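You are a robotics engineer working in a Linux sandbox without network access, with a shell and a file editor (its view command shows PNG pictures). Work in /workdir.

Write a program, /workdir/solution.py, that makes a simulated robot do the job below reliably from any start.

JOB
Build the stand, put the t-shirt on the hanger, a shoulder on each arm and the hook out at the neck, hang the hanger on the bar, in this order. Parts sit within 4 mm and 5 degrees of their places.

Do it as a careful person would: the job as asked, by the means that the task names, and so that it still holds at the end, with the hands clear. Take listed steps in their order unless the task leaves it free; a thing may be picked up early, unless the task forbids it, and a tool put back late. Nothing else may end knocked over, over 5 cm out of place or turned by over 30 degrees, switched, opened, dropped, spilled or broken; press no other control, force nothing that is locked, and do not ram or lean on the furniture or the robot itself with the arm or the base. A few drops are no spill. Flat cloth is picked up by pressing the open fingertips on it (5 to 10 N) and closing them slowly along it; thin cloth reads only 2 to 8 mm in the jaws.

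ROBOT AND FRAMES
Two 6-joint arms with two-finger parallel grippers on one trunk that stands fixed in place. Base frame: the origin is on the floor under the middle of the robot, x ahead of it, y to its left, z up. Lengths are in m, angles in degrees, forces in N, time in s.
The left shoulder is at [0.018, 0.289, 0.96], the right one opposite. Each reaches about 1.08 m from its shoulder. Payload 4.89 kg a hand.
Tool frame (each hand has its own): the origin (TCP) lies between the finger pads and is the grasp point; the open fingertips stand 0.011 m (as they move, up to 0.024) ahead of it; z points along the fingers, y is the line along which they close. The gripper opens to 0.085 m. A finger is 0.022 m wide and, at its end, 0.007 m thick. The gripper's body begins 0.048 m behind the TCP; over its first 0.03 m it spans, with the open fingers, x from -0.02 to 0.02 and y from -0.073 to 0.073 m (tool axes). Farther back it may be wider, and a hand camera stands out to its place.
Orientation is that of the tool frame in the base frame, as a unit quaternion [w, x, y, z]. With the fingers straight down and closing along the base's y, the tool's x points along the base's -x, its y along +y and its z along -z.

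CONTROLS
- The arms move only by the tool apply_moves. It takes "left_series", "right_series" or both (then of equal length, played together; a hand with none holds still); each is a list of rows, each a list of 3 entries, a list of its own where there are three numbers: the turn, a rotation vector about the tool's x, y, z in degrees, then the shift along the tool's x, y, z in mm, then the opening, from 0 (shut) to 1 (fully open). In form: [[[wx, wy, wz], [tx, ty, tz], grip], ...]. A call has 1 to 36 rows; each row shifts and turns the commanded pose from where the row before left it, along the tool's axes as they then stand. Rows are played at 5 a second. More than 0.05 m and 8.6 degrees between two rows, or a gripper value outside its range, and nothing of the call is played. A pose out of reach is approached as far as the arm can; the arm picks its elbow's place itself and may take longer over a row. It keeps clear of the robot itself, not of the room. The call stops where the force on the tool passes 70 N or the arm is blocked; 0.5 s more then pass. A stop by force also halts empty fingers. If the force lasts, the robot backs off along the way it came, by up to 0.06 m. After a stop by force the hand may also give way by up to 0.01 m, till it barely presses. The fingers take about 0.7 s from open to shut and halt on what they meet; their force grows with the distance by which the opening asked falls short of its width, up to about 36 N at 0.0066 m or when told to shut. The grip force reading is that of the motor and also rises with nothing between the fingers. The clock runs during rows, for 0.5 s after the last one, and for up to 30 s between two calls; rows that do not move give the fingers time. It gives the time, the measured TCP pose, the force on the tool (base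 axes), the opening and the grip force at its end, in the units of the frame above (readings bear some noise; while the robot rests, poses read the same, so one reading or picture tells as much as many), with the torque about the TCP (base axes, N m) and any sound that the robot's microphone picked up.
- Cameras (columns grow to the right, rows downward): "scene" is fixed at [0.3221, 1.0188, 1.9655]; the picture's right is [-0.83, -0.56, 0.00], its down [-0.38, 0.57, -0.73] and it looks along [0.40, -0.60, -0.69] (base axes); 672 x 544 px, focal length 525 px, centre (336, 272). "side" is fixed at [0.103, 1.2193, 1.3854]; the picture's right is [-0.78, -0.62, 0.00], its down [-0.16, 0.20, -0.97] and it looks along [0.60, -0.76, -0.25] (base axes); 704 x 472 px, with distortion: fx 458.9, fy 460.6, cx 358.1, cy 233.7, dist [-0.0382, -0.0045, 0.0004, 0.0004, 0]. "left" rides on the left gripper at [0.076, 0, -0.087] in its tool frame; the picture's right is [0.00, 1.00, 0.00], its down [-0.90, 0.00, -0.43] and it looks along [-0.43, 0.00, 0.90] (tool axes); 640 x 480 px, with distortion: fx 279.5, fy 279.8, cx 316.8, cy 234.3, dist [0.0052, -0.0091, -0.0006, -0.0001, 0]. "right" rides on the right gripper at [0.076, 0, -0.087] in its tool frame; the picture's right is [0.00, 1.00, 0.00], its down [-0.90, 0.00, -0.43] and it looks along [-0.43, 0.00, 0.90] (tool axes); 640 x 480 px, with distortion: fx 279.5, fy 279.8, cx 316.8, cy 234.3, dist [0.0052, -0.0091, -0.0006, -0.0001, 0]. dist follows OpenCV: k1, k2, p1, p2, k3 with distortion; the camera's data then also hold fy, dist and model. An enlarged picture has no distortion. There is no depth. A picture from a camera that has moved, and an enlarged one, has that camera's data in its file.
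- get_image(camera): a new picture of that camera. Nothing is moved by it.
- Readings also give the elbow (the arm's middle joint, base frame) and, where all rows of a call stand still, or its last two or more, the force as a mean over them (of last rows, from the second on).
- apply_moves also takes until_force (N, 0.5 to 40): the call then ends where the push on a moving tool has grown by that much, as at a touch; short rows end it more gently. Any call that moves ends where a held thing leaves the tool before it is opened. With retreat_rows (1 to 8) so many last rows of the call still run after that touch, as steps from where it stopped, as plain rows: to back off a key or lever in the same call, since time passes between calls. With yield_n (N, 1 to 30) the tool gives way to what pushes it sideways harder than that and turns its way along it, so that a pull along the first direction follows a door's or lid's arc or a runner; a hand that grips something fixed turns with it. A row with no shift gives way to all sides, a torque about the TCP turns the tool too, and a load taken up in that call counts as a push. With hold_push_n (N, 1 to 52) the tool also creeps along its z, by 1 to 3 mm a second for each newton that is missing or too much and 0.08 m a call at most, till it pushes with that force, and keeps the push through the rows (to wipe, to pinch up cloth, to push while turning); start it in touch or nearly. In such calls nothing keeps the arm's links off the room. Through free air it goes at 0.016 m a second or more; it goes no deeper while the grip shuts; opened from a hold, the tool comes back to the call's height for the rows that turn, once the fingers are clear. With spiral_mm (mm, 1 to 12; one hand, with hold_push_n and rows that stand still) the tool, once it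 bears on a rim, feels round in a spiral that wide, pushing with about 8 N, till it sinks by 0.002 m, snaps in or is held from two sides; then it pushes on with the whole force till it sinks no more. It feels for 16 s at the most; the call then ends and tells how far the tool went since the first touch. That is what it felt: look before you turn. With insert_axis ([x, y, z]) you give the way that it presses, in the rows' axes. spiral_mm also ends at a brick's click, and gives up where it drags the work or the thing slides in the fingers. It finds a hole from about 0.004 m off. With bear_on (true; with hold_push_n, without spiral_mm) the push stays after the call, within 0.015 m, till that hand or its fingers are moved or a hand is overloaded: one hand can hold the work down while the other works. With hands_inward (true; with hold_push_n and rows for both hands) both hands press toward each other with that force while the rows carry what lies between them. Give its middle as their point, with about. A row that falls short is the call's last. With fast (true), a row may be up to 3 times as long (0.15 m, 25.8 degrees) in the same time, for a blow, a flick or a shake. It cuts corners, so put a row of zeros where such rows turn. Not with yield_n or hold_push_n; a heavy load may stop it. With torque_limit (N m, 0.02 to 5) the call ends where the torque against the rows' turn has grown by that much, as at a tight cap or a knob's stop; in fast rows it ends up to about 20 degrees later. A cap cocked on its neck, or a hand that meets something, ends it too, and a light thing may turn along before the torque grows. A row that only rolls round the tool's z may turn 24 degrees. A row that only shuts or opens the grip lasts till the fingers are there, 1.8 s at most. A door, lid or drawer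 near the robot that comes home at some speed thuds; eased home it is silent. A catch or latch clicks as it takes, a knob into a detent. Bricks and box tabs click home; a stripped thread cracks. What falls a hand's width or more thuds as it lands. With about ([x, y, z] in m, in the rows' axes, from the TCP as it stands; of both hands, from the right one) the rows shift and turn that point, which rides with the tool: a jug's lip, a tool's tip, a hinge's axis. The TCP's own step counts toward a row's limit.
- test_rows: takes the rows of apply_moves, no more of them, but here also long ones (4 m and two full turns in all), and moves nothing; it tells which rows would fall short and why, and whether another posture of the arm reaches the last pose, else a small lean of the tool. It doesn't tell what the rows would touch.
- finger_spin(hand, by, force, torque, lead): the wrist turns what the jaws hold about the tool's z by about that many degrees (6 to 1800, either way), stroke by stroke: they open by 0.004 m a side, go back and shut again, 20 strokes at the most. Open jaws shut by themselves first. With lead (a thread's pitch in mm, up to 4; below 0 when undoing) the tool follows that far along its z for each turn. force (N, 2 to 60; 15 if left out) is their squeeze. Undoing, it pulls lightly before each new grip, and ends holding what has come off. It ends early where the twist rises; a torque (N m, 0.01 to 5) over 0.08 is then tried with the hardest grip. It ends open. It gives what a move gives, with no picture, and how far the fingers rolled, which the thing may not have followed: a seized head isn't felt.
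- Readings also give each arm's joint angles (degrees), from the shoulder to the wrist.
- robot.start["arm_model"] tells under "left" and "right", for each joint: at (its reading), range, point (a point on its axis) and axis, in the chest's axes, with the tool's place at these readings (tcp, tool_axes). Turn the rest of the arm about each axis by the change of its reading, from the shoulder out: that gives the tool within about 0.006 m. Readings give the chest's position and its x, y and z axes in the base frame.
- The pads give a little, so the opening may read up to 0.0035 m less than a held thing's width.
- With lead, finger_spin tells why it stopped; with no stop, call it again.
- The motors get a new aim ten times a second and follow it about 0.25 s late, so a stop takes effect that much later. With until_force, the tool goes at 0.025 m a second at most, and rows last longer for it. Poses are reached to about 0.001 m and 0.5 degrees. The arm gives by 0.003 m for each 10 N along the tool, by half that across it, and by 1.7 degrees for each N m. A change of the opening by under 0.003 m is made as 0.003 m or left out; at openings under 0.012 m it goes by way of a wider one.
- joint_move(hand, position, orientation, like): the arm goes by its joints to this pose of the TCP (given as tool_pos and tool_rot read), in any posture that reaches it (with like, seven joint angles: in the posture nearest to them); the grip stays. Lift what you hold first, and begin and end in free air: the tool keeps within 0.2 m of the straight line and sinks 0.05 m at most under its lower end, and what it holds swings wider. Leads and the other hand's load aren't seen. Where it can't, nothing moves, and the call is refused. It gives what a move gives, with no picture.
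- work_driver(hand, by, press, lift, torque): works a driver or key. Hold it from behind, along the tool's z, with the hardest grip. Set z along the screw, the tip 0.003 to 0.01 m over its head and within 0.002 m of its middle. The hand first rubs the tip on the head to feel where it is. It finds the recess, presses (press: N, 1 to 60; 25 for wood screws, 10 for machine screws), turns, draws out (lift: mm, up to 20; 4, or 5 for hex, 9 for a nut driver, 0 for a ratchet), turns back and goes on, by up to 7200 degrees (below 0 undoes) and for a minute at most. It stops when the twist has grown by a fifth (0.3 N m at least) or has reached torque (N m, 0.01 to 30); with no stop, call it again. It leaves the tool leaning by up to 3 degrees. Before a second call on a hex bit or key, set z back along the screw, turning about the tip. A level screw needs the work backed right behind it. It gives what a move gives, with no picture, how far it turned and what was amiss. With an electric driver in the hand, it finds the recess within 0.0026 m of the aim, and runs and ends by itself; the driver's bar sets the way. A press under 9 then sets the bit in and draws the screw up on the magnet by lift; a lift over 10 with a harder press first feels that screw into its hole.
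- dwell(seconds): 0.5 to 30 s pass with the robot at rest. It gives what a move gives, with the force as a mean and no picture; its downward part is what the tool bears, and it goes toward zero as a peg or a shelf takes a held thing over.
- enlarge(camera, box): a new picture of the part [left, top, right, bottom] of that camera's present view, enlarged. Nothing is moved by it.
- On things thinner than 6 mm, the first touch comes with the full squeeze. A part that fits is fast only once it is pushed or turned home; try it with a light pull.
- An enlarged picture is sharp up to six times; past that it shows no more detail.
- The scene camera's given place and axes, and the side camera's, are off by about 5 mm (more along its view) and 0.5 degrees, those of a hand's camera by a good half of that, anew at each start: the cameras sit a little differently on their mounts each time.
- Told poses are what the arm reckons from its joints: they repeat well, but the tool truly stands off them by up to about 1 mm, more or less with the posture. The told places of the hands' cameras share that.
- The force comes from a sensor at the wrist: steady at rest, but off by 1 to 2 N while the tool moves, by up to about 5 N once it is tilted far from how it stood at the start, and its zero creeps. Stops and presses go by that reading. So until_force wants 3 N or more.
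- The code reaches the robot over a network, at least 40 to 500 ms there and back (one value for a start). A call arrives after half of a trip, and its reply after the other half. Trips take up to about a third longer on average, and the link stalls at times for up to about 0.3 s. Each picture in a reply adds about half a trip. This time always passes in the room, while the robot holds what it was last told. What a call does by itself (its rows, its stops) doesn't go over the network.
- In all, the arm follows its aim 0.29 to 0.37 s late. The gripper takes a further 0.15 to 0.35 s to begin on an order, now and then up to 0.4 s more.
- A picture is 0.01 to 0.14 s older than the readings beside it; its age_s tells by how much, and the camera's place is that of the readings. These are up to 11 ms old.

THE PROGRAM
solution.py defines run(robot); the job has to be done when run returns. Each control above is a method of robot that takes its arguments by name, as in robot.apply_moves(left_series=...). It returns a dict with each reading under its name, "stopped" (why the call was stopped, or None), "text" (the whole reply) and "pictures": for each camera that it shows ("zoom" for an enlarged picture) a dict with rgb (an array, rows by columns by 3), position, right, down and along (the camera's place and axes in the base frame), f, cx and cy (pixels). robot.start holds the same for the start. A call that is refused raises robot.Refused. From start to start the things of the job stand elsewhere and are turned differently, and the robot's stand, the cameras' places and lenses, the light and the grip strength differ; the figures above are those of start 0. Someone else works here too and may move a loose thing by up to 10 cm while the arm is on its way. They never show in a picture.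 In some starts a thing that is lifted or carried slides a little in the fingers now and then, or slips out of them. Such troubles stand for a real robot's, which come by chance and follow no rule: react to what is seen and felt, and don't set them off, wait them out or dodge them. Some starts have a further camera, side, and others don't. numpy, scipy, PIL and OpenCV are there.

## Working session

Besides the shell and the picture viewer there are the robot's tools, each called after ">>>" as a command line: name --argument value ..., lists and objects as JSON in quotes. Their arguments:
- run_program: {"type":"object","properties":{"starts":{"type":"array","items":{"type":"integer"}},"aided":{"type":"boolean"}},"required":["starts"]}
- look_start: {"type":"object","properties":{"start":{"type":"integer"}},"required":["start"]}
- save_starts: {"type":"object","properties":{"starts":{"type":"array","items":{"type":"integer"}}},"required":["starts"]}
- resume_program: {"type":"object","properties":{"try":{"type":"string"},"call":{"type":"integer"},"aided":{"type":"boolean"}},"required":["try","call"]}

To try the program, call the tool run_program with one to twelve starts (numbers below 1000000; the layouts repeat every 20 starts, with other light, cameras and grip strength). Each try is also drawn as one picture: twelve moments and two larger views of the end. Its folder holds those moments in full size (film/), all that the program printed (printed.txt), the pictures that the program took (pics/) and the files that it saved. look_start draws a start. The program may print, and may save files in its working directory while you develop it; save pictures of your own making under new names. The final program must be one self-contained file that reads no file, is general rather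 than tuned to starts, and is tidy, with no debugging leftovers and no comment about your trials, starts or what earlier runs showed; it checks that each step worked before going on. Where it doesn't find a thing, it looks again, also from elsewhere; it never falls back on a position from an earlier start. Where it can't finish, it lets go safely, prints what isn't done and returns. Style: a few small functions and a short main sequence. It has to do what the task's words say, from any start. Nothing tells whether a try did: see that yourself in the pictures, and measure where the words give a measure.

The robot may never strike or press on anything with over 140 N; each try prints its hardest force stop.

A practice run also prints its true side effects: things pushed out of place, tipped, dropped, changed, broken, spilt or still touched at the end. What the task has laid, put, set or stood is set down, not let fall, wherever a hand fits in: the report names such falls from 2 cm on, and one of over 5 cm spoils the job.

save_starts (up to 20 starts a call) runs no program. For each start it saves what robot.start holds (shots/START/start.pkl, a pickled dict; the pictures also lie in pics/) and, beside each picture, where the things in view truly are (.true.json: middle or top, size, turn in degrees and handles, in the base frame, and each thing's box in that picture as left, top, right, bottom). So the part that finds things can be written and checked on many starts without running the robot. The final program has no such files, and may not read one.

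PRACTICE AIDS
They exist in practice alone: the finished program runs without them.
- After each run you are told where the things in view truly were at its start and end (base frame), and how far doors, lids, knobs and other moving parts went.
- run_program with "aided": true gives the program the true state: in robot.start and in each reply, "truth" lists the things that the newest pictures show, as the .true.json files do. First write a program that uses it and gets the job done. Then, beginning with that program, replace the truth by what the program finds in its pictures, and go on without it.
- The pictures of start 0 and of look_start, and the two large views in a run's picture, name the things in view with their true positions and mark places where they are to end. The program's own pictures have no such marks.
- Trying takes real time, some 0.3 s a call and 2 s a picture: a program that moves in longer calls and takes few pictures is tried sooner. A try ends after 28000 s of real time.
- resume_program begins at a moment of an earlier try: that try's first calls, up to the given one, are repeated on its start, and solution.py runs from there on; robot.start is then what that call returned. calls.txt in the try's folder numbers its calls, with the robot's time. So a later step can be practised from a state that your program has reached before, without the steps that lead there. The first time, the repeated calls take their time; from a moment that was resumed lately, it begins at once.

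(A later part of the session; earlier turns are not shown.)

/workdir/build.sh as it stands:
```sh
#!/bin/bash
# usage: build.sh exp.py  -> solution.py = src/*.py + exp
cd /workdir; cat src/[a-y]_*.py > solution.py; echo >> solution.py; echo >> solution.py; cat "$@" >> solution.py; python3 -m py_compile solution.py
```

```bash
cd /workdir && cat src/a_core.py src/d_plan.py exp/sh17.py exp/dev.py dev/fake.py
```

```text
from contextlib import contextmanager
from itertools import chain as iter_chain, product

import numpy as np
import cv2
from scipy import ndimage, optimize
from scipy.spatial.distance import cdist
from scipy.spatial.transform import Rotation

HANDS = ('left', 'right')
OTHER = {'left': 'right', 'right': 'left'}
SIDE = {'left': 1, 'right': -1}
X, Y, Z = np.eye(3)
SPAN = 0.085


class Failed(Exception):
    """A step did not work."""


def unit(v):
    return np.asarray(v, float) / np.linalg.norm(v)


def turn(axis, degrees):
    return Rotation.from_rotvec(unit(axis) * np.radians(degrees)).as_matrix()


def frame(p, R=np.eye(3)):
    T = np.eye(4)
    T[:3, :3], T[:3, 3] = R, p
    return T


def aim(p, along, camera_side):
    """Tool pose at p with the fingers along `along` and the camera toward `camera_side`."""
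    z = unit(along)
    y = unit(np.cross(z, camera_side))
    return frame(p, np.column_stack([np.cross(y, z), y, z]))


def tool(p, yaw=0.0, lean=0.0, roll=0.0):
    """Tool pose: fingers down, leaned by `lean` toward the heading `yaw`, rolled about themselves."""
    return frame(p, turn(Z, yaw) @ turn(Y, 180 - lean) @ turn(Z, roll))


def shifted(T, d):
    return frame(T[:3, 3] + d, T[:3, :3])


def heading(degrees):
    return np.array([np.cos(np.radians(degrees)), np.sin(np.radians(degrees)), 0.0])


def yaw_of(v):
    return float(np.degrees(np.arctan2(v[1], v[0])))


def wrap(degrees, period=360):
    return (degrees + period / 2) % period - period / 2


def angle_between(A, B):
    return float(np.degrees(Rotation.from_matrix(A[:3, :3].T @ B[:3, :3]).magnitude()))


def blend(A, B, s):
    w = Rotation.from_matrix(A[:3, :3].T @ B[:3, :3]).as_rotvec()
    return frame(A[:3, 3] + s * (B[:3, 3] - A[:3, 3]), A[:3, :3] @ Rotation.from_rotvec(w * s).as_matrix())


def steps_between(A, B, step, swing):
    return max(1, int(np.ceil(max(np.linalg.norm(B[:3, 3] - A[:3, 3]) / step, angle_between(A, B) / swing))))


def choose(options, rate, trouble):
    """The first option that rates well, else the best one that is possible at all."""
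    best, top = None, 0
    for option in options:
        score = rate(option)
        if score >= 0.7:
            return option
        if score > top:
            best, top = option, score
    if not top:
        raise Failed(trouble)
    return best


def retry(rig, step, times):
    for attempt in range(times - 1):
        try:
            return step(rig, attempt)
        except Failed as trouble:
            print(f'{trouble}; trying again')
    return step(rig, times - 1)


def rows_of(start, poses, grip):
    rows = []
    for k, T in enumerate(poses):
        D = np.linalg.inv(start) @ T
        rows.append([np.degrees(Rotation.from_matrix(D[:3, :3]).as_rotvec()).tolist(), (D[:3, 3] * 1000).tolist(),
                     float(grip[k] if np.ndim(grip) else grip)])
        start = T
    return rows


class Rig:
    """The robot, its last readings and what it knows of the things round it."""

    def __init__(self, robot):
        self.robot = robot
        self.now = dict(robot.start)
        self.fixed = {}
        self.loose = []
        self.held = dict.fromkeys(HANDS)
        self.sockets = {}
        self.random = np.random.default_rng(0)
        self.mounts = {h: np.zeros(3) for h in HANDS}
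        self.grip = {h: (1.0 if self.now[h + '_finger_gap'] > 0.08 else 0.0 if self.now[h + '_grip_force'] > 5 else self.now[h + '_finger_gap'] / SPAN) for h in HANDS}

    def call(self, name, **args):
        reply = getattr(self.robot, name)(**args)
        self.now.update(reply)
        return reply

    def pose(self, hand):
        w, x, y, z = self.now[hand + '_tool_rot']
        return frame(self.now[hand + '_tool_pos'], Rotation.from_quat([x, y, z, w]).as_matrix())

    def gap(self, hand):
        return self.now[hand + '_finger_gap']

    def force(self, hand):
        return np.array(self.now[hand + '_force'])

    def torque(self, hand):
        return np.array(self.now[hand + '_torque'])

    def joints(self, hand):
        return np.delete(np.array(self.now[hand + '_joint angles']), 2)

    def play(self, paths, grips=None, **options):
        """Plays equally long lists of poses; returns why it was stopped, or None."""
        self.grip.update(grips or {})
        rows = {h: rows_of(self.pose(h), path, self.grip[h]) for h, path in paths.items()}
        for h in paths:
            self.grip[h] = rows[h][-1][2]
        count = len(next(iter(rows.values())))
        for k in range(0, count, 36):
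            reply = self.call('apply_moves', **{h + '_series': r[k:k + 36] for h, r in rows.items()}, **options)
            if reply['stopped']:
                return reply['stopped']
        return None

    def move(self, step=0.04, swing=8.0, rest=0, grips=None, options=None, **goals):
        """Straight moves through one pose or a list of poses for each hand named."""
        goals = {h: (g if isinstance(g, list) else [g]) for h, g in goals.items()}
        at = {h: self.pose(h) for h in goals}
        paths = {h: [] for h in goals}
        for k in range(len(next(iter(goals.values())))):
            n = max(steps_between(at[h], goals[h][k], step, swing) for h in goals)
            for h in goals:
                paths[h] += [blend(at[h], goals[h][k], (i + 1) / n) for i in range(n)]
                at[h] = goals[h][k]
        for h in goals:
            paths[h] += [at[h]] * rest
        return self.play(paths, grips, **(options or {}))

    def go(self, hand, goal, **args):
        return self.move(**{hand: goal}, **args)

    def jaws(self, hand, opening, rows=3):
        self.play({hand: [self.pose(hand)] * rows}, {hand: opening})
        return self.gap(hand)

    def picture(self, camera, box=None):
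        """A picture, with the camera's place corrected and a mask of what the robot doesn't hide."""
        if box is None:
            pic = self.call('get_image', camera=camera)['pictures'][camera]
        else:
            pic = self.call('enlarge', camera=camera, box=[int(v) for v in box])['pictures']['zoom']
        pic = {key: np.array(value) if isinstance(value, list) else value for key, value in pic.items()}
        balls = [arm_balls(h, self.joints(h), self.gap(h), NOTHING) for h in HANDS if h != camera]
        if camera in HANDS:
            pic['position'] = pic['position'] + self.pose(camera)[:3, :3] @ self.mounts[camera]
            balls.append(carried(self.pose(camera), np.vstack([HAND_BALLS[[2, 5, 6, 7]], finger_balls(self.gap(camera))])))
        return dict(pic, clear=clear_of(pic, np.vstack(balls)))


# ---------------------------------------------------------------- keeping clear

TABLE = 0.72
ARM_BALLS = ((0, 1, 7, 0.06), (1, 2, 2, 0.065), (2, 3, 8, 0.045), (3, 4, 3, 0.078), (4, 5, 3, 0.055))
HAND_BALLS = np.array([[0, 0, -0.19, 0.045], [0, 0, -0.145, 0.045], [0, 0, -0.105, 0.04], [0.081, 0, -0.098, 0.033],
                       [0.05, 0, -0.125, 0.03], [0, 0, -0.068, 0.022], [0, 0.036, -0.07, 0.024], [0, -0.036, -0.07, 0.024],
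                       [0, 0.058, -0.068, 0.016], [0, -0.058, -0.068, 0.016], [-0.034, 0, -0.098, 0.027]])
TRUNK = np.array([[0, y, z, 0.17] for y in (-0.2, 0, 0.2) for z in (0.75, 0.9)])
NOTHING = np.zeros((0, 4))


def chain(a, b, radius, count=None):
    """Balls (x, y, z, radius) along a line."""
    count = count or int(np.linalg.norm(np.subtract(b, a)) / 0.015) + 2
    return np.column_stack([np.linspace(a, b, count), np.full(count, radius)])


def carried(T, balls):
    return np.column_stack([balls[:, :3] @ T[:3, :3].T + T[:3, 3], balls[:, 3]])


def finger_balls(gap):
    return np.array([[0, s * (gap / 2 + y), z, r] for s in (1, -1)
                     for y, z, r in ((0.003, 0.008, 0.011), (0.005, -0.012, 0.012), (0.015, -0.038, 0.016))])


def arm_balls(hand, q, gap, load):
    T, p = links(hand, q)
    own = carried(T, np.vstack([HAND_BALLS, finger_balls(gap), load]))
    return np.vstack([chain(p[a], p[b], r, n) for a, b, n, r in ARM_BALLS] + [own])


def distances(balls, others):
    """For each ball, the free distance to the nearest of the others."""
    if not len(others):
        return np.ones(len(balls))
    return (cdist(balls[:, :3], others[:, :3]) - others[:, 3]).min(1) - balls[:, 3]


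def load_of(rig, hand):
    return rig.held[hand].balls() if rig.held[hand] else NOTHING


def outward(hand, point):
    """The heading from a shoulder to a point."""
    return yaw_of(point - SHOULDER * [1, SIDE[hand], 1])


class Room:
    """What one arm has to keep clear of: the table, the things on it and the other arm."""

    def __init__(self, rig, hand, gap=None, load=None, beside=None, without=()):
        other = OTHER[hand]
        self.hand = hand
        self.gap = rig.gap(hand) if gap is None else gap
        self.load = load_of(rig, hand) if load is None else load
        self.things = np.vstack([NOTHING] + [balls for name, balls in rig.fixed.items() if name not in without]
                                + [part.balls() for part in rig.loose if part not in without])
        self.arm = arm_balls(other, rig.joints(other), rig.gap(other), load_of(rig, other)) if beside is None else beside

    def clearances(self, q):
        balls = arm_balls(self.hand, q, self.gap, self.load)
        return np.array([balls[:, 2] - balls[:, 3] - TABLE, distances(balls, self.things), distances(balls, self.arm),
                         np.r_[np.ones(12), distances(balls[12:], TRUNK)]])

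    def ease(self, *poses):
        """1 where all poses are reached with room to spare, below 0 where one is not reached or collides."""
        worst = 1.0
        for T in poses:
            q = joints_for(self.hand, T)
            worst = min(worst, slack(q) / 15)
            if worst < 0:
                break
            worst = min(worst, (self.clearances(q).min(1) / [0.003, 0.005, 0.008, 0.03]).min())
        return worst


def route(room, start, goal):
    """Joint angles along a free way between two postures."""
    need = np.minimum(np.array([[0.11], [0.035], [0.05], [0.04]]), np.minimum(room.clearances(start), room.clearances(goal)))
    need -= np.clip(need / 4, 0.002, 0.01)
    least = min(slack(start), slack(goal), 1) - 1

    def between(a, b):
        return np.linspace(a, b, int(np.abs(b - a).max() / 1.5) + 2)[1:]

    def free(a, b):
        way = between(a, b)
        return all(slack(q) > least and (room.clearances(q) > need).all() for q in np.vstack([way[::-6], way]))

    random = np.random.default_rng(0)
    low, high = LIMITS[:, 0] + 5, LIMITS[:, 1] - 5
    low[2], low[4], high[4] = 15, 25, 155
    trees = [[start]], [[goal]]
    for attempt in range(1500):
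        mine, theirs = trees[attempt % 2], trees[1 - attempt % 2]
        branch = mine[random.integers(len(mine)) if attempt > 200 else 0]
        if attempt:
            via = branch[-1] + random.uniform(0, 0.7) * (theirs[0][0] - branch[-1])
            via = np.clip(via + random.normal(size=6) * min(4 + attempt / 6, 25), low, high)
            if not free(branch[-1], via):
                continue
            branch = branch + [via]
            mine.append(branch)
        for meeting in sorted(theirs, key=lambda b: np.abs(b[-1] - branch[-1]).sum())[:2]:
            if free(branch[-1], meeting[-1]):
                corners = (branch + meeting[::-1])[::-1 if attempt % 2 else 1]
                return np.vstack([between(a, b) for a, b in zip(corners, corners[1:])])
    raise Failed(f'the {room.hand} arm has no free way')


def travel(rig, hand, goal, opening=None, rest=0):
    """Brings a hand to a pose by a way that keeps clear of everything known."""
    end = joints_for(hand, goal)
    room = Room(rig, hand, gap=None if opening is None else max(rig.gap(hand), opening * SPAN))
    if slack(end) < -8 or room.clearances(end)[:3].min() < -0.03:
        raise Failed(f'the {hand} hand cannot reach {goal[:3, 3].round(2)}')
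    poses = [links(hand, q)[0] for q in route(room, joints_for(hand, rig.pose(hand)), end)]
    path = [rig.pose(hand)]
    for T, following in zip(poses, poses[1:]):
        if steps_between(path[-1], following, 0.049, 8.5) > 1:
            path.append(T)
    stop = rig.go(hand, path[1:] + [goal], step=0.049, swing=8.5, rest=rest, grips=None if opening is None else {hand: opening})
    if stop or np.linalg.norm(rig.pose(hand)[:3, 3] - goal[:3, 3]) > 0.01:
        raise Failed(f'the {hand} hand did not get there: {stop}')


def park(rig, hand):
    home = tool([0.5, 0.5 * SIDE[hand], 1.12], 0, 20)
    if rig.held[hand] and rig.held[hand].kind == 'bar':
        home = frame([0.62, 0.45 * SIDE[hand], 1.3], rig.pose(hand)[:3, :3])
    if np.linalg.norm(rig.pose(hand)[:3, 3] - home[:3, 3]) > 0.02:
        travel(rig, hand, home)
import os,glob
T0=time.time(); CAP=56*60; TAG=['']
class Late(Exception): pass
def shirt(rig): return (truth(rig,'t-shirt') or [None])[0]
def tell(rig,m):
    s=shirt(rig); h=truth(rig,'hanger'); extra=''; T=rig.pose('right'); hand='left' if rig.held['left'] else 'right'
    if rig.held[hand]:
        H=held_pose(rig,hand); R=H[:3,:3]
        extra=f" tcp [{mm((T[:3,3]-H[:3,3])@R)}] FL {rig.force('left')@R} TL {rig.torque('left')@R}"
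        if h: extra+=f" hanger [{mm((h[0]['centre']-placed(H,MID['hanger']))@R)}] tilt {h[0]['tilt']} dyaw {wrap(h[0]['yaw']-yaw_of(-R[:,0])):.0f}"
        if s: extra+=f" neckH [{mm((s['neck']-H[:3,3])@R)}] sl {[mm((c-H[:3,3])@R) for c in np.array(s['own_corners'][2:])]}"
    elif s: extra=f" sl {[mm(c-T[:3,3]) for c in np.array(s['own_corners'])]}"
    with np.printoptions(precision=2): note(rig,f"{TAG[0]}{m} gaps {rig.gap('left')} {rig.gap('right')} F {rig.force('right')} neckR [{s and mm((s['neck']-T[:3,3])@T[:3,:3])}]{extra}")
def moment(rig,name):
    if name in 'deilp': keep(rig,TAG[0]+name+'_right',rig.picture('right'))
    if name[0] in 'izyt': keep(rig,TAG[0]+name+'_left',rig.picture('left'))
    if name[0] in 'iqys': keep(rig,TAG[0]+name+'_scene',zoom_on(rig,'scene',rig.pose('right')[:3,3]+[0.03,0.08,-0.08],0.7))
    tell(rig,name)
    if name=='i' and tension(rig)<7: TAG[0]+='r'
    if time.time()-T0>CAP: raise Late
_si=sleeve_in
def sleeve_in(pics,near):
    rig=RIG[0]; p=np.array(shirt(rig)['corners'][0])
    for k,q in enumerate(pics): keep(rig,f'heap{k}',q)
    try: tip=_si(pics,near)
    except Exception as e: note(rig,f'sleeve {e!r}'); return p
    note(rig,f'sleeve err [{mm(tip-p)}]')
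    return tip if np.linalg.norm((tip-p)[:2])<0.003 else p
_li=lip_in
def lip_in(pic,near):
    rig=RIG[0]; keep(rig,f"neck{rig.now['clock']:.0f}",pic)
    if 'DRY' in globals(): return 0,near+rig.random.normal(size=3)*0.01
    s,p=_li(pic,near); FITS.append(f'{s:.2f}'); return s,p
_fn=find_neck
def find_neck(rig):
    m=_fn(rig)
    if 'DRY' in globals(): return frame(SLEEVE_UP[:3,3]+[0,-0.052,-0.316],turn(Z,-90))
    N=np.array(shirt(rig)['neck']); az=yaw_of(N-SLEEVE_UP[:3,3]-[0.002,0.008,0]); R=turn(Z,az)
    note(rig,f"neck az {az:.0f} at [{mm((N-SLEEVE_UP[:3,3])@R)}] err "+('none' if m is None else f"[{mm((m[:3,3]-N)@R)}] {yaw_of(m[:3,0])-az:.0f}"))
    return m
_mh=measure_hook
def measure_hook(rig):
    a=rig.held['right'].pose; _mh(rig); D=np.linalg.inv(a)@rig.held['right'].pose
    FITS.append(f"measured [{mm(D[:3,3],1)}] {np.degrees(Rotation.from_matrix(D[:3,:3]).as_rotvec())[1]:.1f}")
_no=neck_offset
def neck_offset(pic,H):
    r=_no(pic,H) if 'DRY' not in globals() else RIG[0].random.choice([0.07,0.07,0]); FITS.append(f'off {r:.3f}'); return r
_sq=square_grip
def square_grip(rig): FITS.append(f"lean {np.degrees(np.arcsin(rig.held['left'].pose[2,2])):.0f}"); _sq(rig)
_ld=lay_down
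def lay_down(rig):
    _ld(rig); rig.go('left',sighting(placed(bench(rig),[0.02,0.05,0.03]),0.2,-25,78,0,25),step=0.048,swing=8.5,grips={'left':1}); show(rig,'mouth')
def virtual_stand(rig):
    for h in HANDS: raise_post(rig,h,1.462); rig.fixed[h,'hook']=chain(on_post(rig,h,1.12),on_post(rig,h,1.12)+0.06*SIDE[h]*Y,0.012)
    rig.fixed['bar'] = chain(*(on_post(rig, h, BAR_HEIGHT) for h in HANDS), 0.02)
def clear_table(rig,edge):
    ts=rig.robot.start['truth']; ys=[t['centre'][1] for t in ts if t['name']=='t-shirt'][0]
    for h in HANDS: park(rig,h)
    for h in HANDS:
        for t in ts:
            c=np.array(t['centre'])
            if t['name'] in ('tube joiner','side hook','post head','end knob') and -0.3<c[1]<ys-0.14 and h==HANDS[int(c[1]<0)]:
                T=tool([c[0],c[1],0.87],wrap(t['yaw'],180) if t['name']=='side hook' else 0)
                rig.go(h,T,grips={h:0.6},step=0.048,swing=8.5); rig.go(h,shifted(T,(max(c[2],0.747)-0.87)*Z),step=0.02); rig.jaws(h,0,1)
                rig.go(h,[T,tool([edge-0.09,c[1],0.87],0)],step=0.048,swing=8.5); rig.jaws(h,0.55,1)
        rig.go(h,tool([0.5,0.5*SIDE[h],1.12],0,20),step=0.048)
VARIANTS={1:dict(above=0.01),
 10:{},
 11:dict(above=0.018,reach=0.262),
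 16:dict(height=0.045),
 5:dict(height=0.055,reach=0.267),
 12:dict(above=0.018,tug=0.025),
 13:dict(reach=0.26),
 2:dict(tug=0.005),
 18:dict(above=0.01,slide=0.045),
 7:dict(side=0.035),
 14:dict(side=0.055),
 3:dict(slide=0.035)}
def show(rig,name):
    keep(rig,name+'_left',rig.picture('left')); tell(rig,name)
    if time.time()-T0>CAP: raise Late
def true_hanger(rig):
    t=(truth(rig,'hanger') or [t for t in rig.robot.start['truth'] if t['name']=='hanger'])[0]
    H=frame(np.r_[t['centre'][:2],HANGER_HEIGHT]+0.024*heading(t['yaw']+90),turn(Z,t['yaw']+180)@turn(X,90))
    seen=[p for p in rig.loose if p.kind=='hanger']
    if not seen or np.linalg.norm((seen[0].pose-H)[:3,3])>0.015 or angle_between(seen[0].pose,H)>5:
        note(rig,f"hanger seen {[(p.score,(p.pose-H)[:3,3],angle_between(p.pose,H)) for p in seen]}"); rig.loose=[p for p in rig.loose if p.kind!='hanger']+[Part('hanger',H)]
def shirt_test(rig,n):
    PAR.update(VARIANTS.get(n,{})); note(rig,str(VARIANTS.get(n)))
    for h in HANDS: calibrate(rig,h)
    clear_table(rig,EDGE[n]); survey(rig); virtual_stand(rig); rig.loose=[p for p in rig.loose if p.kind=='hanger']
    true_hanger(rig)
    dress(rig); pass_hanger(rig); centre_shirt(rig)
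    if 'DRY' in globals(): hang_up(rig,measure_rail(rig))
def hang_test(rig):
    rig.sockets={'left':np.array([.927,.133,.782]),'right':np.array([.927,-.267,.782])}; S=SLEEVE_UP
    rig.play({'left':[shifted(S,z*Z) for z in (0.06,0.06,-0.08,-0.08,0.06,0.06,-0.08,-0.08,0.06,0.06)]+[S]*8},fast=True); FITS.append('shake'); find_neck(rig)
    rig.play({'left':[frame(S[:3,3],turn(Z,a)@S[:3,:3]) for a in (25,50,75,75,50,25,0,-25,-50,-50,-25)]+[S]*8},fast=True); FITS.append('twist'); find_neck(rig)
    for yaw,y in ((135,0.55),(0,0.62)):
        hoist(rig,tool([bench(rig)[0,3],y,TABLE+0.05],yaw),False); keep(rig,f'low{yaw}',rig.picture('right')); hoist(rig,rig.pose('left')); FITS.append(f'relay {yaw}'); find_neck(rig)
def run(robot):
    rig=Rig(robot)
    if rig.now['clock']>1: return hang_test(rig)
    n=layout(rig)
    try: assembly_test(rig) if n not in VARIANTS and 'DRY' not in globals() else shirt_test(rig,n)
    except (Failed,Late) as e: print('GAVE UP',repr(e))


import time, json
np.set_printoptions(precision=4, suppress=True, linewidth=200)
def truth(rig,name): return [t for t in rig.now.get('truth',[]) if t['name']==name]
def note(rig,m):
    with open('log.txt','a') as f: f.write(f"[{time.strftime('%H:%M:%S')} t={rig.now['clock']}] {m}\n")
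def keep(rig,name,pic):
    cv2.imwrite(name+'.png',np.ascontiguousarray(pic['rgb'][...,::-1]))
    d={k:(np.asarray(v).tolist() if not isinstance(v,str) else v) for k,v in pic.items() if k not in ('rgb','clear')}
    d['tools']=[rig.pose(h).tolist() for h in HANDS]; d['truth']=rig.now.get('truth'); d['gaps']=[rig.gap(h) for h in HANDS]; d['held']=rig.held['left'] and rig.held['left'].pose.tolist()
    json.dump(d,open(name+'.json','w'))
def layout(rig):
    b=[t for t in rig.robot.start['truth'] if t['name']=='rail base'][0]['centre']
    L=[(.857,.092),(.846,-.191),(.882,-.073),(.856,.036),(.903,.053),(.908,-.017),(.947,-.068),(.906,-.087),(.899,-.039),(.915,-.058),(.913,-.038),(.901,-.022),(.888,.003),(.927,-.067),(.897,.083),(.926,-.033),(.915,.01),(.91,-.022),(.916,-.052),(.939,-.061)]
    return int(np.argmin(np.linalg.norm(np.array(L)-b[:2],axis=1)))
EDGE=[.464,.468,.568,.528,.52,.524,.568,.552,.528,.572,.508,.528,.536,.56,.524,.524,.512,.524,.512,.57]
def looking(target, distance, yaw, lean, roll=0, up=0):
    """tool pose whose camera has the target `up` degrees above its axis"""
    T=tool([0,0,0],yaw,lean,roll); a=np.radians(25.5+up)
    T[:3,3]=np.array(target)-T[:3,:3]@(LENS+distance*np.array([-np.sin(a),0,np.cos(a)]))
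    return T
"""kinematic dry run of solution.py: python3 dev/fake.py START"""
import sys,pickle,json,glob,numpy as np,os,time
src=open('/workdir/solution.py').read(); G={}; exec(compile(src,'solution.py','exec'),G)
from scipy.spatial.transform import Rotation
os.makedirs('/tmp/fk',exist_ok=True); os.chdir('/tmp/fk')
if os.path.exists('log.txt'): os.remove('log.txt')
G['keep']=lambda *a: None
if os.path.exists('/workdir/dev/patch.py'): exec(open('/workdir/dev/patch.py').read(),G)
class Fake:
    class Refused(Exception): pass
    def __init__(s,n):
        s.n=n
        s.start=pickle.load(open(f'/workdir/shots/{n}/start.pkl','rb'))
        th={}
        for f in glob.glob(f'/workdir/shots/{n}/pics/*.true.json'):
            for x in json.load(open(f))['things']: th[(x['name'],tuple(x['centre']))]=x
        s.start['truth']=list(th.values()); s.now=dict(s.start); s.now['text']=''
        for t in s.start['truth']:
            if t['name']=='t-shirt': t['neck']=[0.627,0.178,1.085]
        s.T={h:G['Rig'](s).pose(h) for h in ('left','right')}; s.calls=0; s.width={'left':0.002,'right':0.002}
    def apply_moves(s,**a):
        s.calls+=1
        for h in s.T:
            for w,t,g in a.get(h+'_series',[]):
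                assert np.linalg.norm(w)<8.6*(3 if a.get('fast') else 1)+1e-6 and np.linalg.norm(t)<50*(3 if a.get('fast') else 1)+1e-6
                s.T[h]=s.T[h]@G['frame'](np.array(t)/1000,Rotation.from_rotvec(np.radians(w)).as_matrix())
                s.now[h+'_finger_gap']=max(s.width[h],g*0.085)
            if a.get(h+'_series') and a.get('insert_axis'): s.T[h]=s.T[h]@G['frame'](np.array(a['insert_axis'])*G.get('SINK',0.013))
            q=G['joints_for'](h,s.T[h])
            if G['slack'](q)<0: sys.stderr.write(f'{s.n} {h} t={s.now["clock"]} bad {q}\n')
            x,y,z,w=Rotation.from_matrix(s.T[h][:3,:3]).as_quat()
            s.now[h+'_tool_rot']=[w,x,y,z]; s.now[h+'_tool_pos']=list(s.T[h][:3,3])
            if q is not None: s.now[h+'_joint angles']=list(np.insert(q,2,0))
        s.now['clock']=round(s.now['clock']+0.7+0.2*max(len(a.get(h+'_series',[])) for h in s.T),1)
        return dict(s.now)
    def dwell(s,seconds): s.now['clock']+=seconds; return dict(s.now)
    def get_image(s,camera): return dict(s.now,pictures=s.start['pictures'])
    def enlarge(s,camera,box): return dict(s.now,pictures={'zoom':s.start['pictures'][camera]})
np.set_printoptions(precision=3,suppress=True,linewidth=200)
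for n in sys.argv[1:]:
    import io,contextlib,traceback
    buf=io.StringIO(); r=Fake(int(n)); t0=time.time()
    try:
        with contextlib.redirect_stdout(buf): G['run'](r)
        print(n,'ok',r.now['clock'],'calls',r.calls,'cpu',round(time.time()-t0),buf.getvalue()[-900:])
    except Exception as e:
        print(n,buf.getvalue()[-900:]); tb=traceback.extract_tb(e.__traceback__); print(" > ".join(f"{f.name}:{f.lineno}" for f in tb[1:]), repr(e)[:200])
```

```bash
cd /workdir && cat src/h_hold.py src/i_stand.py
```

```text
# ---------------------------------------------------------------- picking, passing and setting down

WIDTH = {'tube': 0.016, 'joiner': 0.025, 'hook': 0.027, 'head': 0.025, 'bar': 0.016, 'knob': 0.025, 'hanger': 0.005}
ROUND = ('tube', 'joiner', 'head', 'knob')
MEETING_PLACE = np.array([0.66, 0, 1.12])


def grip(point, yaw, lean, roll=0, short=0.004):
    """A tool pose in a part's frame, with the pads' middle a little short of a point."""
    G = tool(point, yaw, lean, roll)
    return shifted(G, -short * G[:3, 2])


def side_grips(kind, hand):
    """Grips from the side, as they are needed high on a post."""
    if kind == 'tube':
        return [grip(s * Z, 0, lean, roll) for lean, roll in ((60, 0), (75, 0), (90, 0), (75, 180), (90, 180))
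                for s in (0.125, 0.145, 0.11, 0.165, 0.185, 0.205, 0.225)]
    if kind == 'hook':
        return [grip([0.033, 0, 0.004], -SIDE[hand] * yaw, 90, -90 * SIDE[hand]) for yaw in (90, 100, 80)]
    if kind == 'bar':
        return [grip([0.16, 0, 0.008], yaw, 90, 90) for yaw in (-100, -110, -120)]
    return [grip({'joiner': 0.055, 'head': 0.015, 'knob': 0.016}[kind] * Z, 0, lean) for lean in (90, 105, 75)]


def top_grips(kind):
    if kind == 'hook':
        return [frame(0.007 * Z, turn(X, over)) @ grip([x, 0, 0.001], yaw, lean)
                for over in (0, 180) for x in (0, 0.032) for yaw, lean in ((0, 20), (180, -20), (0, 0), (180, 0), (0, 35))]
    if kind == 'bar':
        return [grip([x, 0, 0.008], yaw, lean) for x in (0, 0.04, -0.04) for lean in (0, 20) for yaw in (0, 180)]
    return [grip({'joiner': 0.057, 'head': 0.045, 'knob': 0.02}[kind] * Z, 0, lean)
            for lean in {'tube': (), 'joiner': (40, 50), 'head': (15, 30), 'knob': (45,)}[kind]]


def likenesses(part, hand):
    """The poses in which a part looks the same."""
    poses = [part.pose]
    if part.kind in ('tube', 'joiner'):
        poses.append(part.pose @ frame(SOLIDS[part.kind][0][1], turn(Y, 180) @ turn(Z, 180)))
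    if part.kind == 'bar':
        poses.append(part.pose @ frame(0 * Z, turn(Z, 180)))
    if part.kind in ROUND and abs(part.pose[2, 2]) > 0.9:
        foot = min(poses, key=lambda T: T[2, 3])[:3, 3]
        poses = [frame(foot, turn(Z, outward(hand, foot) + yaw)) for yaw in (0, 15, -15, 30, -30, 50, -50, 70, -70, 90, -90)]
    return poses


def above_table(T):
    """A tool pose drawn back along the fingers till their tips clear the table."""
    lack = TABLE + 0.0005 - (T[2, 3] + 0.024 * T[2, 2] - 0.011 * abs(T[2, 0]) - 0.022 * abs(T[2, 1]))
    return shifted(T, max(lack, 0) * T[:3, 2] / T[2, 2])


def opening_for(kind):
    return (WIDTH[kind] + (0.014 if kind in LONG else 0.022)) / SPAN


def holds(rig, hand):
    """Whether the part is still in the hand; forgets it if not."""
    if rig.held[hand] and rig.gap(hand) < 0.003:
        rig.held[hand] = None
    return bool(rig.held[hand])


def held_pose(rig, hand):
    return rig.pose(hand) @ rig.held[hand].pose


def let_go(rig, hand, away=None):
    rig.jaws(hand, min(1, (rig.gap(hand) + 0.02) / SPAN), 2)
    rig.held[hand] = None
    if away is not None:
        rig.go(hand, shifted(rig.pose(hand), away), step=0.025)


def close_on(rig, hand, kind, T):
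    """Shuts the jaws on a part that stands at T."""
    if not 0.003 < rig.jaws(hand, 0, 1) < WIDTH[kind] + 0.004:
        let_go(rig, hand, -0.07 * rig.pose(hand)[:3, 2])
        raise Failed(f'the {hand} hand missed the {kind}')
    if kind in ROUND:
        T = T @ frame(0 * Z, turn(Z, yaw_of(rig.pose(hand)[:3, 2] @ T[:3, :3])))
    rig.held[hand] = Part(kind, np.linalg.inv(rig.pose(hand)) @ T)


def pickups(rig, part, hand):
    """(ease, part pose, grip) of the ways in which a hand can take a part where it lies."""
    room = Room(rig, hand, gap=opening_for(part.kind) * SPAN, beside=NOTHING, without=[part, 'shirt'])
    for G, P in product(side_grips(part.kind, hand) + top_grips(part.kind), likenesses(part, hand)):
        T = P @ G
        if T[2, 2] < -0.6 and abs(T[2, 1]) < 0.1:
            T = above_table(T)
            if (ease := room.ease(T, shifted(T, 0.08 * Z))) > 0:
                yield ease, P, np.linalg.inv(P) @ T


def pick(rig, hand, part, P, G):
    T = P @ G
    above = shifted(T, 0.08 * (Z - T[2, 1] * T[:3, 1]))
    travel(rig, hand, above, opening_for(part.kind))
    if rig.go(hand, T, step=0.005, options=dict(until_force=6)) and rig.pose(hand)[2, 3] > T[2, 3] + 0.004:
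        rig.go(hand, above)
        raise Failed(f'something is in the way to the {part.kind}')
    close_on(rig, hand, part.kind, P)
    rig.loose.remove(part)
    if rig.go(hand, shifted(T, 0.09 * Z), step=0.02) or not holds(rig, hand):
        raise Failed(f'the {part.kind} slipped')


def meetings(rig, giver, kind, G, wanted):
    """(ease, giver's pose, taker's pose) of the ways to pass a part held by grip G to one of the wanted grips."""
    taker = OTHER[giver]
    for G2, b, a in product(wanted, (35, 20, 50, 0), (35, 50, 20, 65) if kind in ROUND else (None,)):
        if kind == 'tube' and abs(G2[2, 3] - G[2, 3]) < 0.05:
            continue
        spin = -SIDE[taker] * b - yaw_of(G2[:3, 2])
        place = MEETING_PLACE - G2[2, 3] * Z
        over = turn(G2[:3, 2], 180 if G[2, 2] > 0.6 else 0)
        giving = frame(place, turn(Z, spin if a is None else -SIDE[giver] * a) @ over) @ G
        taking = frame(place, turn(Z, spin) @ over) @ G2
        if slack(q := joints_for(giver, giving)) > 8:
            room = Room(rig, taker, gap=0.04, beside=arm_balls(giver, q, WIDTH[kind], NOTHING))
            if (ease := room.ease(taking, shifted(taking, -0.07 * taking[:3, 2]))) > 0:
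                yield ease, giving, taking


def take_over(rig, taker, T):
    """The taker grips, at the pose T, the part that the other hand holds."""
    part = rig.held[OTHER[taker]]
    travel(rig, taker, shifted(T, -0.07 * T[:3, 2]), 0.45)
    if not holds(rig, OTHER[taker]) or rig.go(taker, T, step=0.005, options=dict(until_force=8)):
        rig.go(taker, shifted(T, -0.07 * T[:3, 2]))
        raise Failed(f'the {part.kind} is not where the {taker} hand reached for it')
    close_on(rig, taker, part.kind, rig.pose(OTHER[taker]) @ part.pose)


def hand_over(rig, giver, giving, taking):
    park(rig, OTHER[giver])
    travel(rig, giver, giving)
    take_over(rig, OTHER[giver], taking)
    let_go(rig, giver, -0.08 * giving[:3, 2])
    park(rig, giver)


def set_down(rig, hand):
    """Puts the held part on a free spot of the table that both hands reach."""
    kind, G = rig.held[hand].kind, np.linalg.inv(rig.held[hand].pose)
    park(rig, OTHER[hand])
    room = Room(rig, hand, gap=0.05, load=NOTHING)
    ahead = (rig.sockets['left'][0] + rig.sockets['right'][0]) / 2

    def rate(P):
        balls = Part(kind, P).balls()
        free = min(distances(balls, room.things).min() / 0.06, (balls[:, 0].min() - ahead + 0.3) / 0.02)
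        return min(free, room.ease(above_table(P @ G), shifted(P @ G, 0.08 * Z))) if free > 0 else 0

    spots = product(RESTS[kind], (0, 0.06, -0.06, 0.12, -0.12, 0.2, -0.2), (0.22, 0.17, 0.26), (0, 30, -30, 60, -60, 90, -90, 135, -135, 180))
    poses = (frame([ahead - back, y, TABLE], turn(Z, outward(hand, [ahead - back, y, 0]) + yaw)) @ rest for rest, y, back, yaw in spots)
    P = choose((shifted(P, (P[:3, 3] - middle_of(kind, P)) * [1, 1, 0]) for P in poses if (P @ G)[2, 2] < -0.5), rate, f'no room to set the {kind} down')
    travel(rig, hand, shifted(P @ G, 0.08 * Z))
    rig.go(hand, shifted(P @ G, 0.02 * Z), step=0.02)
    rig.go(hand, shifted(P @ G, -0.01 * Z), step=0.002, options=dict(until_force=4))
    let_go(rig, hand, 0.09 * Z)
    rig.loose.append(Part(kind, P))


# ---------------------------------------------------------------- building the stand

class Joint:
    """Where a part goes on a post: the heights of the mouth that it enters and of its seat, and the mouth's shape."""

    def __init__(self, kind, mouth, seat, shape):
        self.kind, self.mouth, self.seat, self.shape = kind, mouth, seat, shape


TUBE_END = [rod(-0.04, 0, 0.008)]
JOINTS = [Joint('tube', SOCKET_TOP, 0.732, [rod(0, 0.0001, 0.00845), rod(-0.03, 0, 0.0143)]),
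          Joint('joiner', 1.067, 1.032, TUBE_END),
          Joint('tube', 1.108, 1.073, [rod(0, 0.0001, 0.00845), rod(-0.04, 0, 0.0125)]),
          Joint('hook', 1.408, 1.108, TUBE_END),
          Joint('head', 1.408, 1.372, TUBE_END)]
BAR_JOINT = Joint('bar', 1.444, 1.415, [rod(-0.029, 0, 0.004), rod(-0.05, -0.029, 0.0125)])
KNOB_JOINT = Joint('knob', 1.444, 1.431, [rod(-0.013, 0, 0.004), rod(-0.029, -0.013, 0.0135), rod(-0.013, -0.029, 0.0135)])
HOVER, BAR_HEIGHT = 0.035, 1.423
GIVE = 0.0005  # how far a level hand gives for each N
BAR_GIVE = 0.008  # how far the bar's far eye gives in the grip for each N m
PECKS = [0 * X] + [0.002 * heading(a) for a in (0, 180, 60, 240, 120, 300)]


def on_post(rig, hand, height):
    return np.r_[rig.sockets[hand][:2], height]


def seatings(rig, hand, joint, G):
    """(ease, pose at the mouth) of the ways in which a hand can seat a part that it holds by grip G."""
    room = Room(rig, hand, gap=0.045, load=NOTHING, beside=NOTHING, without=[hand, 'bar'])
    mouth = on_post(rig, hand, joint.mouth)
    if joint.kind in ROUND:
        yaws = [outward(hand, mouth) - SIDE[hand] * yaw for yaw in (0, -12, 12, -25, 25, -40, 40)]
    else:
        yaws = [yaw_of(rig.sockets[hand] - rig.sockets[OTHER[hand]])]
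    for yaw in yaws:
        P = frame(mouth - (0.2 * heading(yaw) if joint is BAR_JOINT else 0), turn(Z, yaw))
        if (ease := room.ease(shifted(P @ G, 0.025 * Z), shifted(P @ G, (joint.seat - joint.mouth) * Z))) > 0:
            yield ease, P


def easiest(ways):
    """The first of (ease, ...) tuples with room to spare, else the easiest; (0,) if there is none."""
    return choose(iter_chain(ways, [(0.0,)]), lambda way: way[0] + 1e-9, '')


def passing(rig, giver, joint, G):
    taker = OTHER[giver]
    wanted = (G2 for G2 in side_grips(joint.kind, taker) if easiest(seatings(rig, taker, joint, G2))[0] > 0.3)
    return easiest(meetings(rig, giver, joint.kind, G, wanted))


def plans(rig, joint, server):
    """(ease, hand, part, part pose, grip) of the ways to get a part into the server's hand."""
    for hand in (server, OTHER[server]):
        onward = {}
        for part in sorted((p for p in rig.loose if p.kind == joint.kind), key=lambda p: -p.middle[1] * (1 if p.kind == 'tube' else SIDE[hand])):
            for ease, P, G in pickups(rig, part, hand):
                key = G.round(3).tobytes()
                if key not in onward:
                    onward[key] = (easiest(seatings(rig, hand, joint, G)) if hand == server else passing(rig, hand, joint, G))[0]
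                yield min(ease, onward[key] + 0.01 * ease), hand, part, P, G


def fetch(rig, joint, server):
    """Picks up a part for the joint, after a fresh look at it; returns the hand that has it."""
    seen, last = [], []
    for attempt in range(9):
        ease, *plan = easiest(plans(rig, joint, server))
        unseen = [part for part in rig.loose if part.kind == joint.kind and part not in seen]
        if not ease and not unseen:
            survey(rig, attempt)
            continue
        hand, part = plan[:2] if ease else (HANDS[int(unseen[0].middle[1] < 0)], unseen[0])
        park(rig, OTHER[hand])
        if ease and part in last and np.linalg.norm(part.middle - looked) < 0.025:
            pick(rig, *plan)
            return hand
        looked, last = part.middle, inspect(rig, hand, part)
        seen += last
    raise Failed(f'no {joint.kind} is to be had')


def bring(rig, joint, server):
    """Gets a part into the server's hand, held so that it can be seated; returns its pose at the mouth."""
    for _ in range(5):
        hand = next((h for h in HANDS if holds(rig, h)), None) or fetch(rig, joint, server)
        G = np.linalg.inv(rig.held[hand].pose)
        ease, *poses = easiest(seatings(rig, hand, joint, G))
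        if hand == server and ease:
            return poses[0]
        ease, *poses = passing(rig, hand, joint, G) if hand != server else (0,)
        if ease:
            hand_over(rig, hand, *poses)
        else:
            set_down(rig, hand)
    raise Failed(f'the {server} hand gets no good hold of the {joint.kind}')


def views_of(rig, hand, point, count):
    """Pictures of a point from different sides: by this hand's camera if it shows the point, and by the other hand's."""
    other, own = OTHER[hand], camera_at(rig, hand, rig.pose(hand))
    pics = [zoom_on(rig, hand, point, 0.15)] if in_view(own, point - 0.025 * Z) and in_view(own, point + 0.025 * Z) else []

    def likeness(way):
        return max([0.62] + [tool(point, *way)[:3, 2] @ unit(point - pic['position']) for pic in pics])

    while len(pics) < count:
        ways = sorted(product(np.array([60, 70, 50, 40, 30, 20, 10]) * SIDE[hand] + rig.random.uniform(-5, 5), (65, 80, 102, 52)), key=likeness)
        views = [(distance, *way, SIDE[other] * roll, off)
                 for way in ways if likeness(way) < 0.9 for distance, roll, off in product((0.3, 0.4), (0, 45, 90), (25, 12))]
        pics.append(look_at(rig, other, point, 0.17, views))
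    return pics


def compare(rig, hand, post, joint, end, views=2):
    """The poses of a post's mouth and of the held part's end above it. Both come from the same pictures, whose errors cancel."""
    mouth, lean = on_post(rig, post, joint.mouth), 0.015 + 0.045 * (joint.mouth - SOCKET_TOP)
    pics = views_of(rig, hand, (mouth + end[:3, 3]) / 2, views)
    return (locate(pics, frame(mouth), joint.shape, [lean, lean, 0.004], f'top of the {post} post')[:3, 3],
            locate(pics, end, ENDS[joint.kind], [0.03 if joint is BAR_JOINT else 0.014, 0.014, 0.012], joint.kind))


def forward(T):
    return heading(yaw_of(T[:3, 2]))


@contextmanager
def hovering(rig, hand, P):
    """Brings the held part from the front to just above the pose P, and draws the hand back afterwards."""
    T = shifted(P, HOVER * Z) @ np.linalg.inv(rig.held[hand].pose)
    park(rig, OTHER[hand])
    travel(rig, hand, shifted(T, -0.07 * forward(T)))
    try:
        if not holds(rig, hand) or rig.go(hand, T, step=0.02):
            raise Failed('the part slipped')
        yield
    finally:
        rig.go(hand, shifted(rig.pose(hand), -0.07 * forward(T)), step=0.025)


def feel_in(place, depth=0.01, force=4):
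    """Pecks round a mouth till the part goes in. `place` moves it by an offset from there and returns its height."""
    for spot in PECKS:
        place(spot + 0.004 * Z, step=0.01)
        if place(spot - depth * Z, step=0.0012, options=dict(until_force=force)) < -0.62 * depth:
            return spot
        place(spot + 0.004 * Z, step=0.01)
    place(HOVER * Z, step=0.01)
    raise Failed('the part does not go in')


def placer(rig, hand, P):
    G = np.linalg.inv(rig.held[hand].pose)

    def place(offset, **how):
        rig.go(hand, shifted(P, offset) @ G, **how)
        return (rig.pose(hand) @ np.linalg.inv(G))[2, 3] - P[2, 3]

    return place


def slide_home(rig, hand, place, way):
    """Lowers a part along `way` till it bears on its seat, and opens the jaws."""
    for force in (6, 14):
        place(way + 0.006 * Z, step=0.004, options=dict(until_force=force))
        above = place(way - 0.012 * Z, step=0.0012, options=dict(until_force=force)) - way[2]
        if above < 0.005 or not holds(rig, hand):
            break
    if holds(rig, hand) and not -0.01 < above < 0.02:
        place(HOVER * Z, step=0.01)
        raise Failed(f'the {rig.held[hand].kind} finds no seat')
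    let_go(rig, hand)


def press_from_above(rig, hand, top):
    """Presses on a knob with the side of the shut fingers, harder each time; tells whether it snapped home."""
    T = tool(top + 0.011 * Z, yaw_of(rig.pose(hand)[:3, 2]), 90)
    rig.go(hand, shifted(T, 0.015 * Z - 0.07 * T[:3, 2]), rest=2, grips={hand: 0})
    rig.go(hand, shifted(T, 0.015 * Z))
    for force in (40, 55):
        down = shifted(T, -(0.005 + force * GIVE) * Z)
        rig.go(hand, [down] * 4 + [shifted(T, 0.015 * Z)], step=0.003)
        if done := 'snap' in rig.now['text']:
            break
    rig.go(hand, [shifted(T, 0.02 * Z), shifted(T, 0.02 * Z - 0.07 * T[:3, 2])], step=0.02)
    return done


def enter(rig, hand, joint, P):
    """Lines the hovering part up with its mouth and starts it there; returns its pose at the mouth."""
    for _ in range(3):
        mouth, end = compare(rig, hand, hand, joint, held_pose(rig, hand))
        rig.held[hand] = Part(joint.kind, np.linalg.inv(rig.pose(hand)) @ end)
        P = frame(mouth, P[:3, :3])
        placer(rig, hand, P)(HOVER * Z, step=0.02)
        if np.linalg.norm((mouth - end[:3, 3])[:2]) < 0.007:
            park(rig, OTHER[hand])
            return shifted(P, feel_in(placer(rig, hand, P), 0.006 if joint is KNOB_JOINT else 0.01, 9 if joint.mouth == SOCKET_TOP else 4))
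    raise Failed(f'the {joint.kind} does not line up')


def mount(rig, hand, joint):
    """Puts one part on a post."""
    P = bring(rig, joint, hand)
    with hovering(rig, hand, P):
        P = enter(rig, hand, joint, P)
        if joint.mouth == SOCKET_TOP:
            rig.sockets[hand] = np.r_[P[:2, 3], SOCKET_TOP]
        way = on_post(rig, hand, P[2, 3] + joint.seat - joint.mouth) - P[:3, 3]
        slide_home(rig, hand, placer(rig, hand, P), way)
        if joint.kind == 'hook':
            rig.fixed[hand, 'hook'] = Part('hook', shifted(P, way)).balls()
    raise_post(rig, hand, max(rig.fixed[hand][-1, 2], joint.seat + max(b[2] for _, b, _ in SOLIDS[joint.kind])))


def mount_knob(rig, hand):
    P = bring(rig, KNOB_JOINT, hand)
    with hovering(rig, hand, P):
        upright = (P - enter(rig, hand, KNOB_JOINT, P))[:3, 3] * [1, 1, 0]
        if np.linalg.norm(upright) > 0.004:
            rig.go(hand, shifted(rig.pose(hand), upright), step=0.003, options=dict(until_force=5))
        rig.go(hand, shifted(rig.pose(hand), -0.04 * Z), step=0.0012, options=dict(until_force=30))
        done = 'snap' in rig.now['text']
        let_go(rig, hand, 0.015 * Z)
    if not done and not press_from_above(rig, hand, P[:3, 3] + 0.018 * Z):
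        print(f'the {hand} knob did not click')
    raise_post(rig, hand, KNOB_JOINT.seat + 0.031)


def bar_between(left, right, up=Z):
    """The pose of the bar whose eyes are in line with two points, with the left eye's foot on the first."""
    along = unit(left - right)
    across = unit(np.cross(up, along))
    return frame(left - 0.2 * along, np.column_stack([along, across, np.cross(along, across)]))


def measure_bar(rig):
    """Finds where along it the left hand holds the bar, and how its eyes are rolled."""
    travel(rig, 'left', frame(MEETING_PLACE + 0.15 * Z, turn(Z, 90)) @ np.linalg.inv(rig.held['left'].pose))
    eye = held_pose(rig, 'left') @ frame(0.2 * X)
    pic = zoom_on(rig, 'left', placed(eye, 0.008 * Z), 0.11)
    for play in (0.025, 0.002):
        _, eye = edge_fit(pic, eye, ENDS['bar'], np.diag([play, 0.005, 0.002]) @ eye[:3, :3].T, [14 * eye[:3, 0]])
    rig.held['left'] = Part('bar', np.linalg.inv(rig.pose('left')) @ eye @ frame(-0.2 * X))


def far_eye_placer(rig, near, far):
    """As `placer`, for the bar's right eye over the pin `far`, while its left eye rides on the other pin at `near`."""
    G, free = np.linalg.inv(rig.held['left'].pose), rig.torque('left')

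    def place(offset, **how):
        left, right = near + min(offset[2] + 0.01, 0) * Z, far + offset
        rig.go('left', bar_between(right + 0.4 * unit(left - right), right) @ G, swing=0.3, **how)
        borne = (free - rig.torque('left')) @ unit(np.cross(left - right, Z))
        return placed(rig.pose('left') @ np.linalg.inv(G), -0.2 * X)[2] - far[2] + max(borne, 0) * BAR_GIVE

    return place


def mount_bar(rig):
    """Puts the bar's left eye on its pin, then the right one, and lowers the bar."""
    P = bring(rig, BAR_JOINT, 'left')
    measure_bar(rig)
    with hovering(rig, 'left', P @ frame(0.004 * Z, turn(Y, 1.2))):
        bar = held_pose(rig, 'left')
        near, left = compare(rig, 'left', 'left', BAR_JOINT, bar @ frame(0.2 * X), 1)
        far, right = compare(rig, 'left', 'right', BAR_JOINT, bar @ frame(-0.2 * X))
        bar = bar_between(left[:3, 3], right[:3, 3], bar[:3, 2] + right[:3, 2])
        far += placed(bar, -0.2 * X) - right[:3, 3]
        rig.held['left'] = Part('bar', np.linalg.inv(rig.pose('left')) @ bar)
        place = placer(rig, 'left', bar_between(near, far + 0.016 * Z))
        place(HOVER * Z, step=0.02, swing=1.5)
        near = near + feel_in(place) - 0.01 * Z
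        try:
            lower = far_eye_placer(rig, near, far)
            slide_home(rig, 'left', lower, feel_in(lower, 0.007) + (BAR_JOINT.seat - BAR_JOINT.mouth) * Z)
        except Failed:
            place(HOVER * Z, step=0.01, swing=1.5)
            raise
    rig.fixed['bar'] = chain(*(on_post(rig, h, BAR_HEIGHT) for h in HANDS), 0.02)


def aim_hook(rig, hand):
    """Looks at a side hook from above and turns it on its post till it points straight outward."""
    P = frame(on_post(rig, hand, JOINTS[3].seat + 0.001), turn(Z, yaw_of(rig.sockets[hand] - rig.sockets[OTHER[hand]])))
    spot, room = placed(P, 0.025 * X), Room(rig, hand, gap=0.04, without=[hand, (hand, 'hook')])
    views = [(distance, yaw * SIDE[hand], lean, 0, 20) for lean in (35, 45, 55) for distance in (0.26, 0.34) for yaw in (-15, -30, 0, 15)]
    for _ in range(4):
        pic = look_at(rig, hand, spot, 0.15, views)
        score, seen = edge_fit(pic, P @ frame(0 * X, turn(Y, 6)), SOLIDS['hook'] + ENDS['hook'][:1], [0.016 * X, 0.01 * Y], [25 * Z])
        off = wrap(yaw_of(seen[:3, 0]) - yaw_of(P[:3, 0]))
        if score < 0.4 or abs(off) < 2:
            break
        right = frame(seen[:3, 3], P[:3, :3])
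        askew = right @ frame(0 * Z, turn(Z, off))
        G = shifted(choose(side_grips('hook', hand), lambda G: room.ease(askew @ G, right @ G), 'the hook is out of reach'), -0.002 * Z)
        travel(rig, hand, askew @ G @ frame(-0.07 * Z), 0.5)
        rig.go(hand, askew @ G, step=0.02)
        rig.jaws(hand, 0, 1)
        rig.go(hand, right @ G, swing=2)
        rig.jaws(hand, 0.5, 1)
        rig.go(hand, right @ G @ frame(-0.07 * Z), step=0.02)
    park(rig, hand)


def persist(rig, step, *args):
    """Tries a step up to five times; after a failure it looks over the table anew, unless the part is still in hand."""
    def once(rig, attempt):
        in_hand = [hand for hand in HANDS if holds(rig, hand)]
        if attempt and (not in_hand or attempt == 2):
            survey(rig, attempt)
        step(rig, *args)

    retry(rig, once, 5)


def build_stand(rig):
    for hand in HANDS:
        calibrate(rig, hand)
    retry(rig, survey, 3)
    for joint, hand in product(JOINTS, HANDS):
        persist(rig, mount, hand, joint)
    persist(rig, mount_bar)
    for step, hand in product((mount_knob, aim_hook), HANDS):
        persist(rig, step, hand)
```

```bash
cd /workdir && cat >> dev/patch.py <<'EOF'
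    def tension(rig): return 15
EOF
./build.sh exp/dev.py exp/as2.py exp/sh17.py && timeout 550 python3 dev/fake.py 1 2 14 6 2>&1 | cut -c1-1100
```

```text
1 ok 227.1 calls 99 cpu 2 <d 115> haL-0/102r CLOSE -0.008 left 2 33; CLOSE -0.022 left 2 0; <e 161> CLOSE -0.007 left 2 0; <i 167> CLOSE 0.008 right 2 19; <l 172> CLOSE 0.002 left 1 5; <p 174> CLOSE 0.002 right 1 0; CLOSE 0.011 right 2 3; <q 181> haR46/70 <z0 194> SLACK left 194.4 2 [-22.541 -61.151 132.636 124.029  33.714 -33.872]
CLOSE -0.025 left 2 7; <y0 201> CLOSE -0.025 left 2 0; CLOSE -0.033 left 2 2; <z1 204> SLACK left 204.5 2 [-22.541 -61.151 132.636 124.029  33.714 -33.872]
CLOSE -0.025 left 2 7; <y1 211> CLOSE -0.025 left 2 0; CLOSE -0.033 left 2 2; <z2 215> <s 221> CLOSE -0.009 right 0 12; <t 224> CLOSE -0.009 right 0 0; CLOSE 0.012 right 0 0; 
2 ok 223.9 calls 99 cpu 2 <d 112> haL-2/116r CLOSE 0.009 left 2 0; <e 159> <i 165> <l 170> CLOSE 0.002 left 1 5; <p 172> CLOSE 0.002 right 1 0; CLOSE 0.012 right 1 0; <q 179> haR46/70 <z0 192> CLOSE 0.007 left 2 6; CLOSE -0.01 left 2 6; <y0 199> CLOSE -0.01 left 2 0; CLOSE -0.027 left 2 2; <z1 202> CLOSE 0.007 left 2 6; CLOSE -0.01 left 2 6; <y1 209> CLOSE -0.01 left 2 0; CLOSE -0.027 left 2 2; <z2 212> <s 218> CLOSE -0.009 right 0 12; <t 221> CLOSE -0.009 right 0 0; CLOSE 0.012 right 0 0; 
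14 ok 230.3 calls 105 cpu 1 <d 120> haL-0/100r <e 165> <i 171> <l 176> CLOSE 0.002 left 1 5; <p 178> CLOSE 0.002 right 1 0; CLOSE 0.012 right 1 0; <q 186> haR46/70 <z0 199> CLOSE 0.009 left 2 6; CLOSE -0.004 left 2 6; <y0 205> CLOSE -0.004 left 2 0; CLOSE -0.025 left 2 2; <z1 209> CLOSE 0.009 left 2 6; CLOSE -0.004 left 2 6; <y1 215> CLOSE -0.004 left 2 0; CLOSE -0.025 left 2 2; <z2 219> <s 224> CLOSE -0.01 right 0 12; <t 228> CLOSE -0.01 right 0 0; CLOSE 0.007 right 0 0; 
6 ok 212.6 calls 94 cpu 1 <d 104> haL-1/106r <e 148> <i 154> <l 158> CLOSE 0.002 left 1 5; <p 160> CLOSE 0.002 right 1 0; CLOSE 0.012 right 1 0; <q 168> haR46/70 <z0 181> <y0 187> CLOSE -0.009 left 2 2; <z1 191> <y1 197> CLOSE -0.009 left 2 2; <z2 201> <s 206> CLOSE -0.009 right 0 12; <t 210> CLOSE -0.009 right 0 0; CLOSE 0.012 right 0 0; 
```

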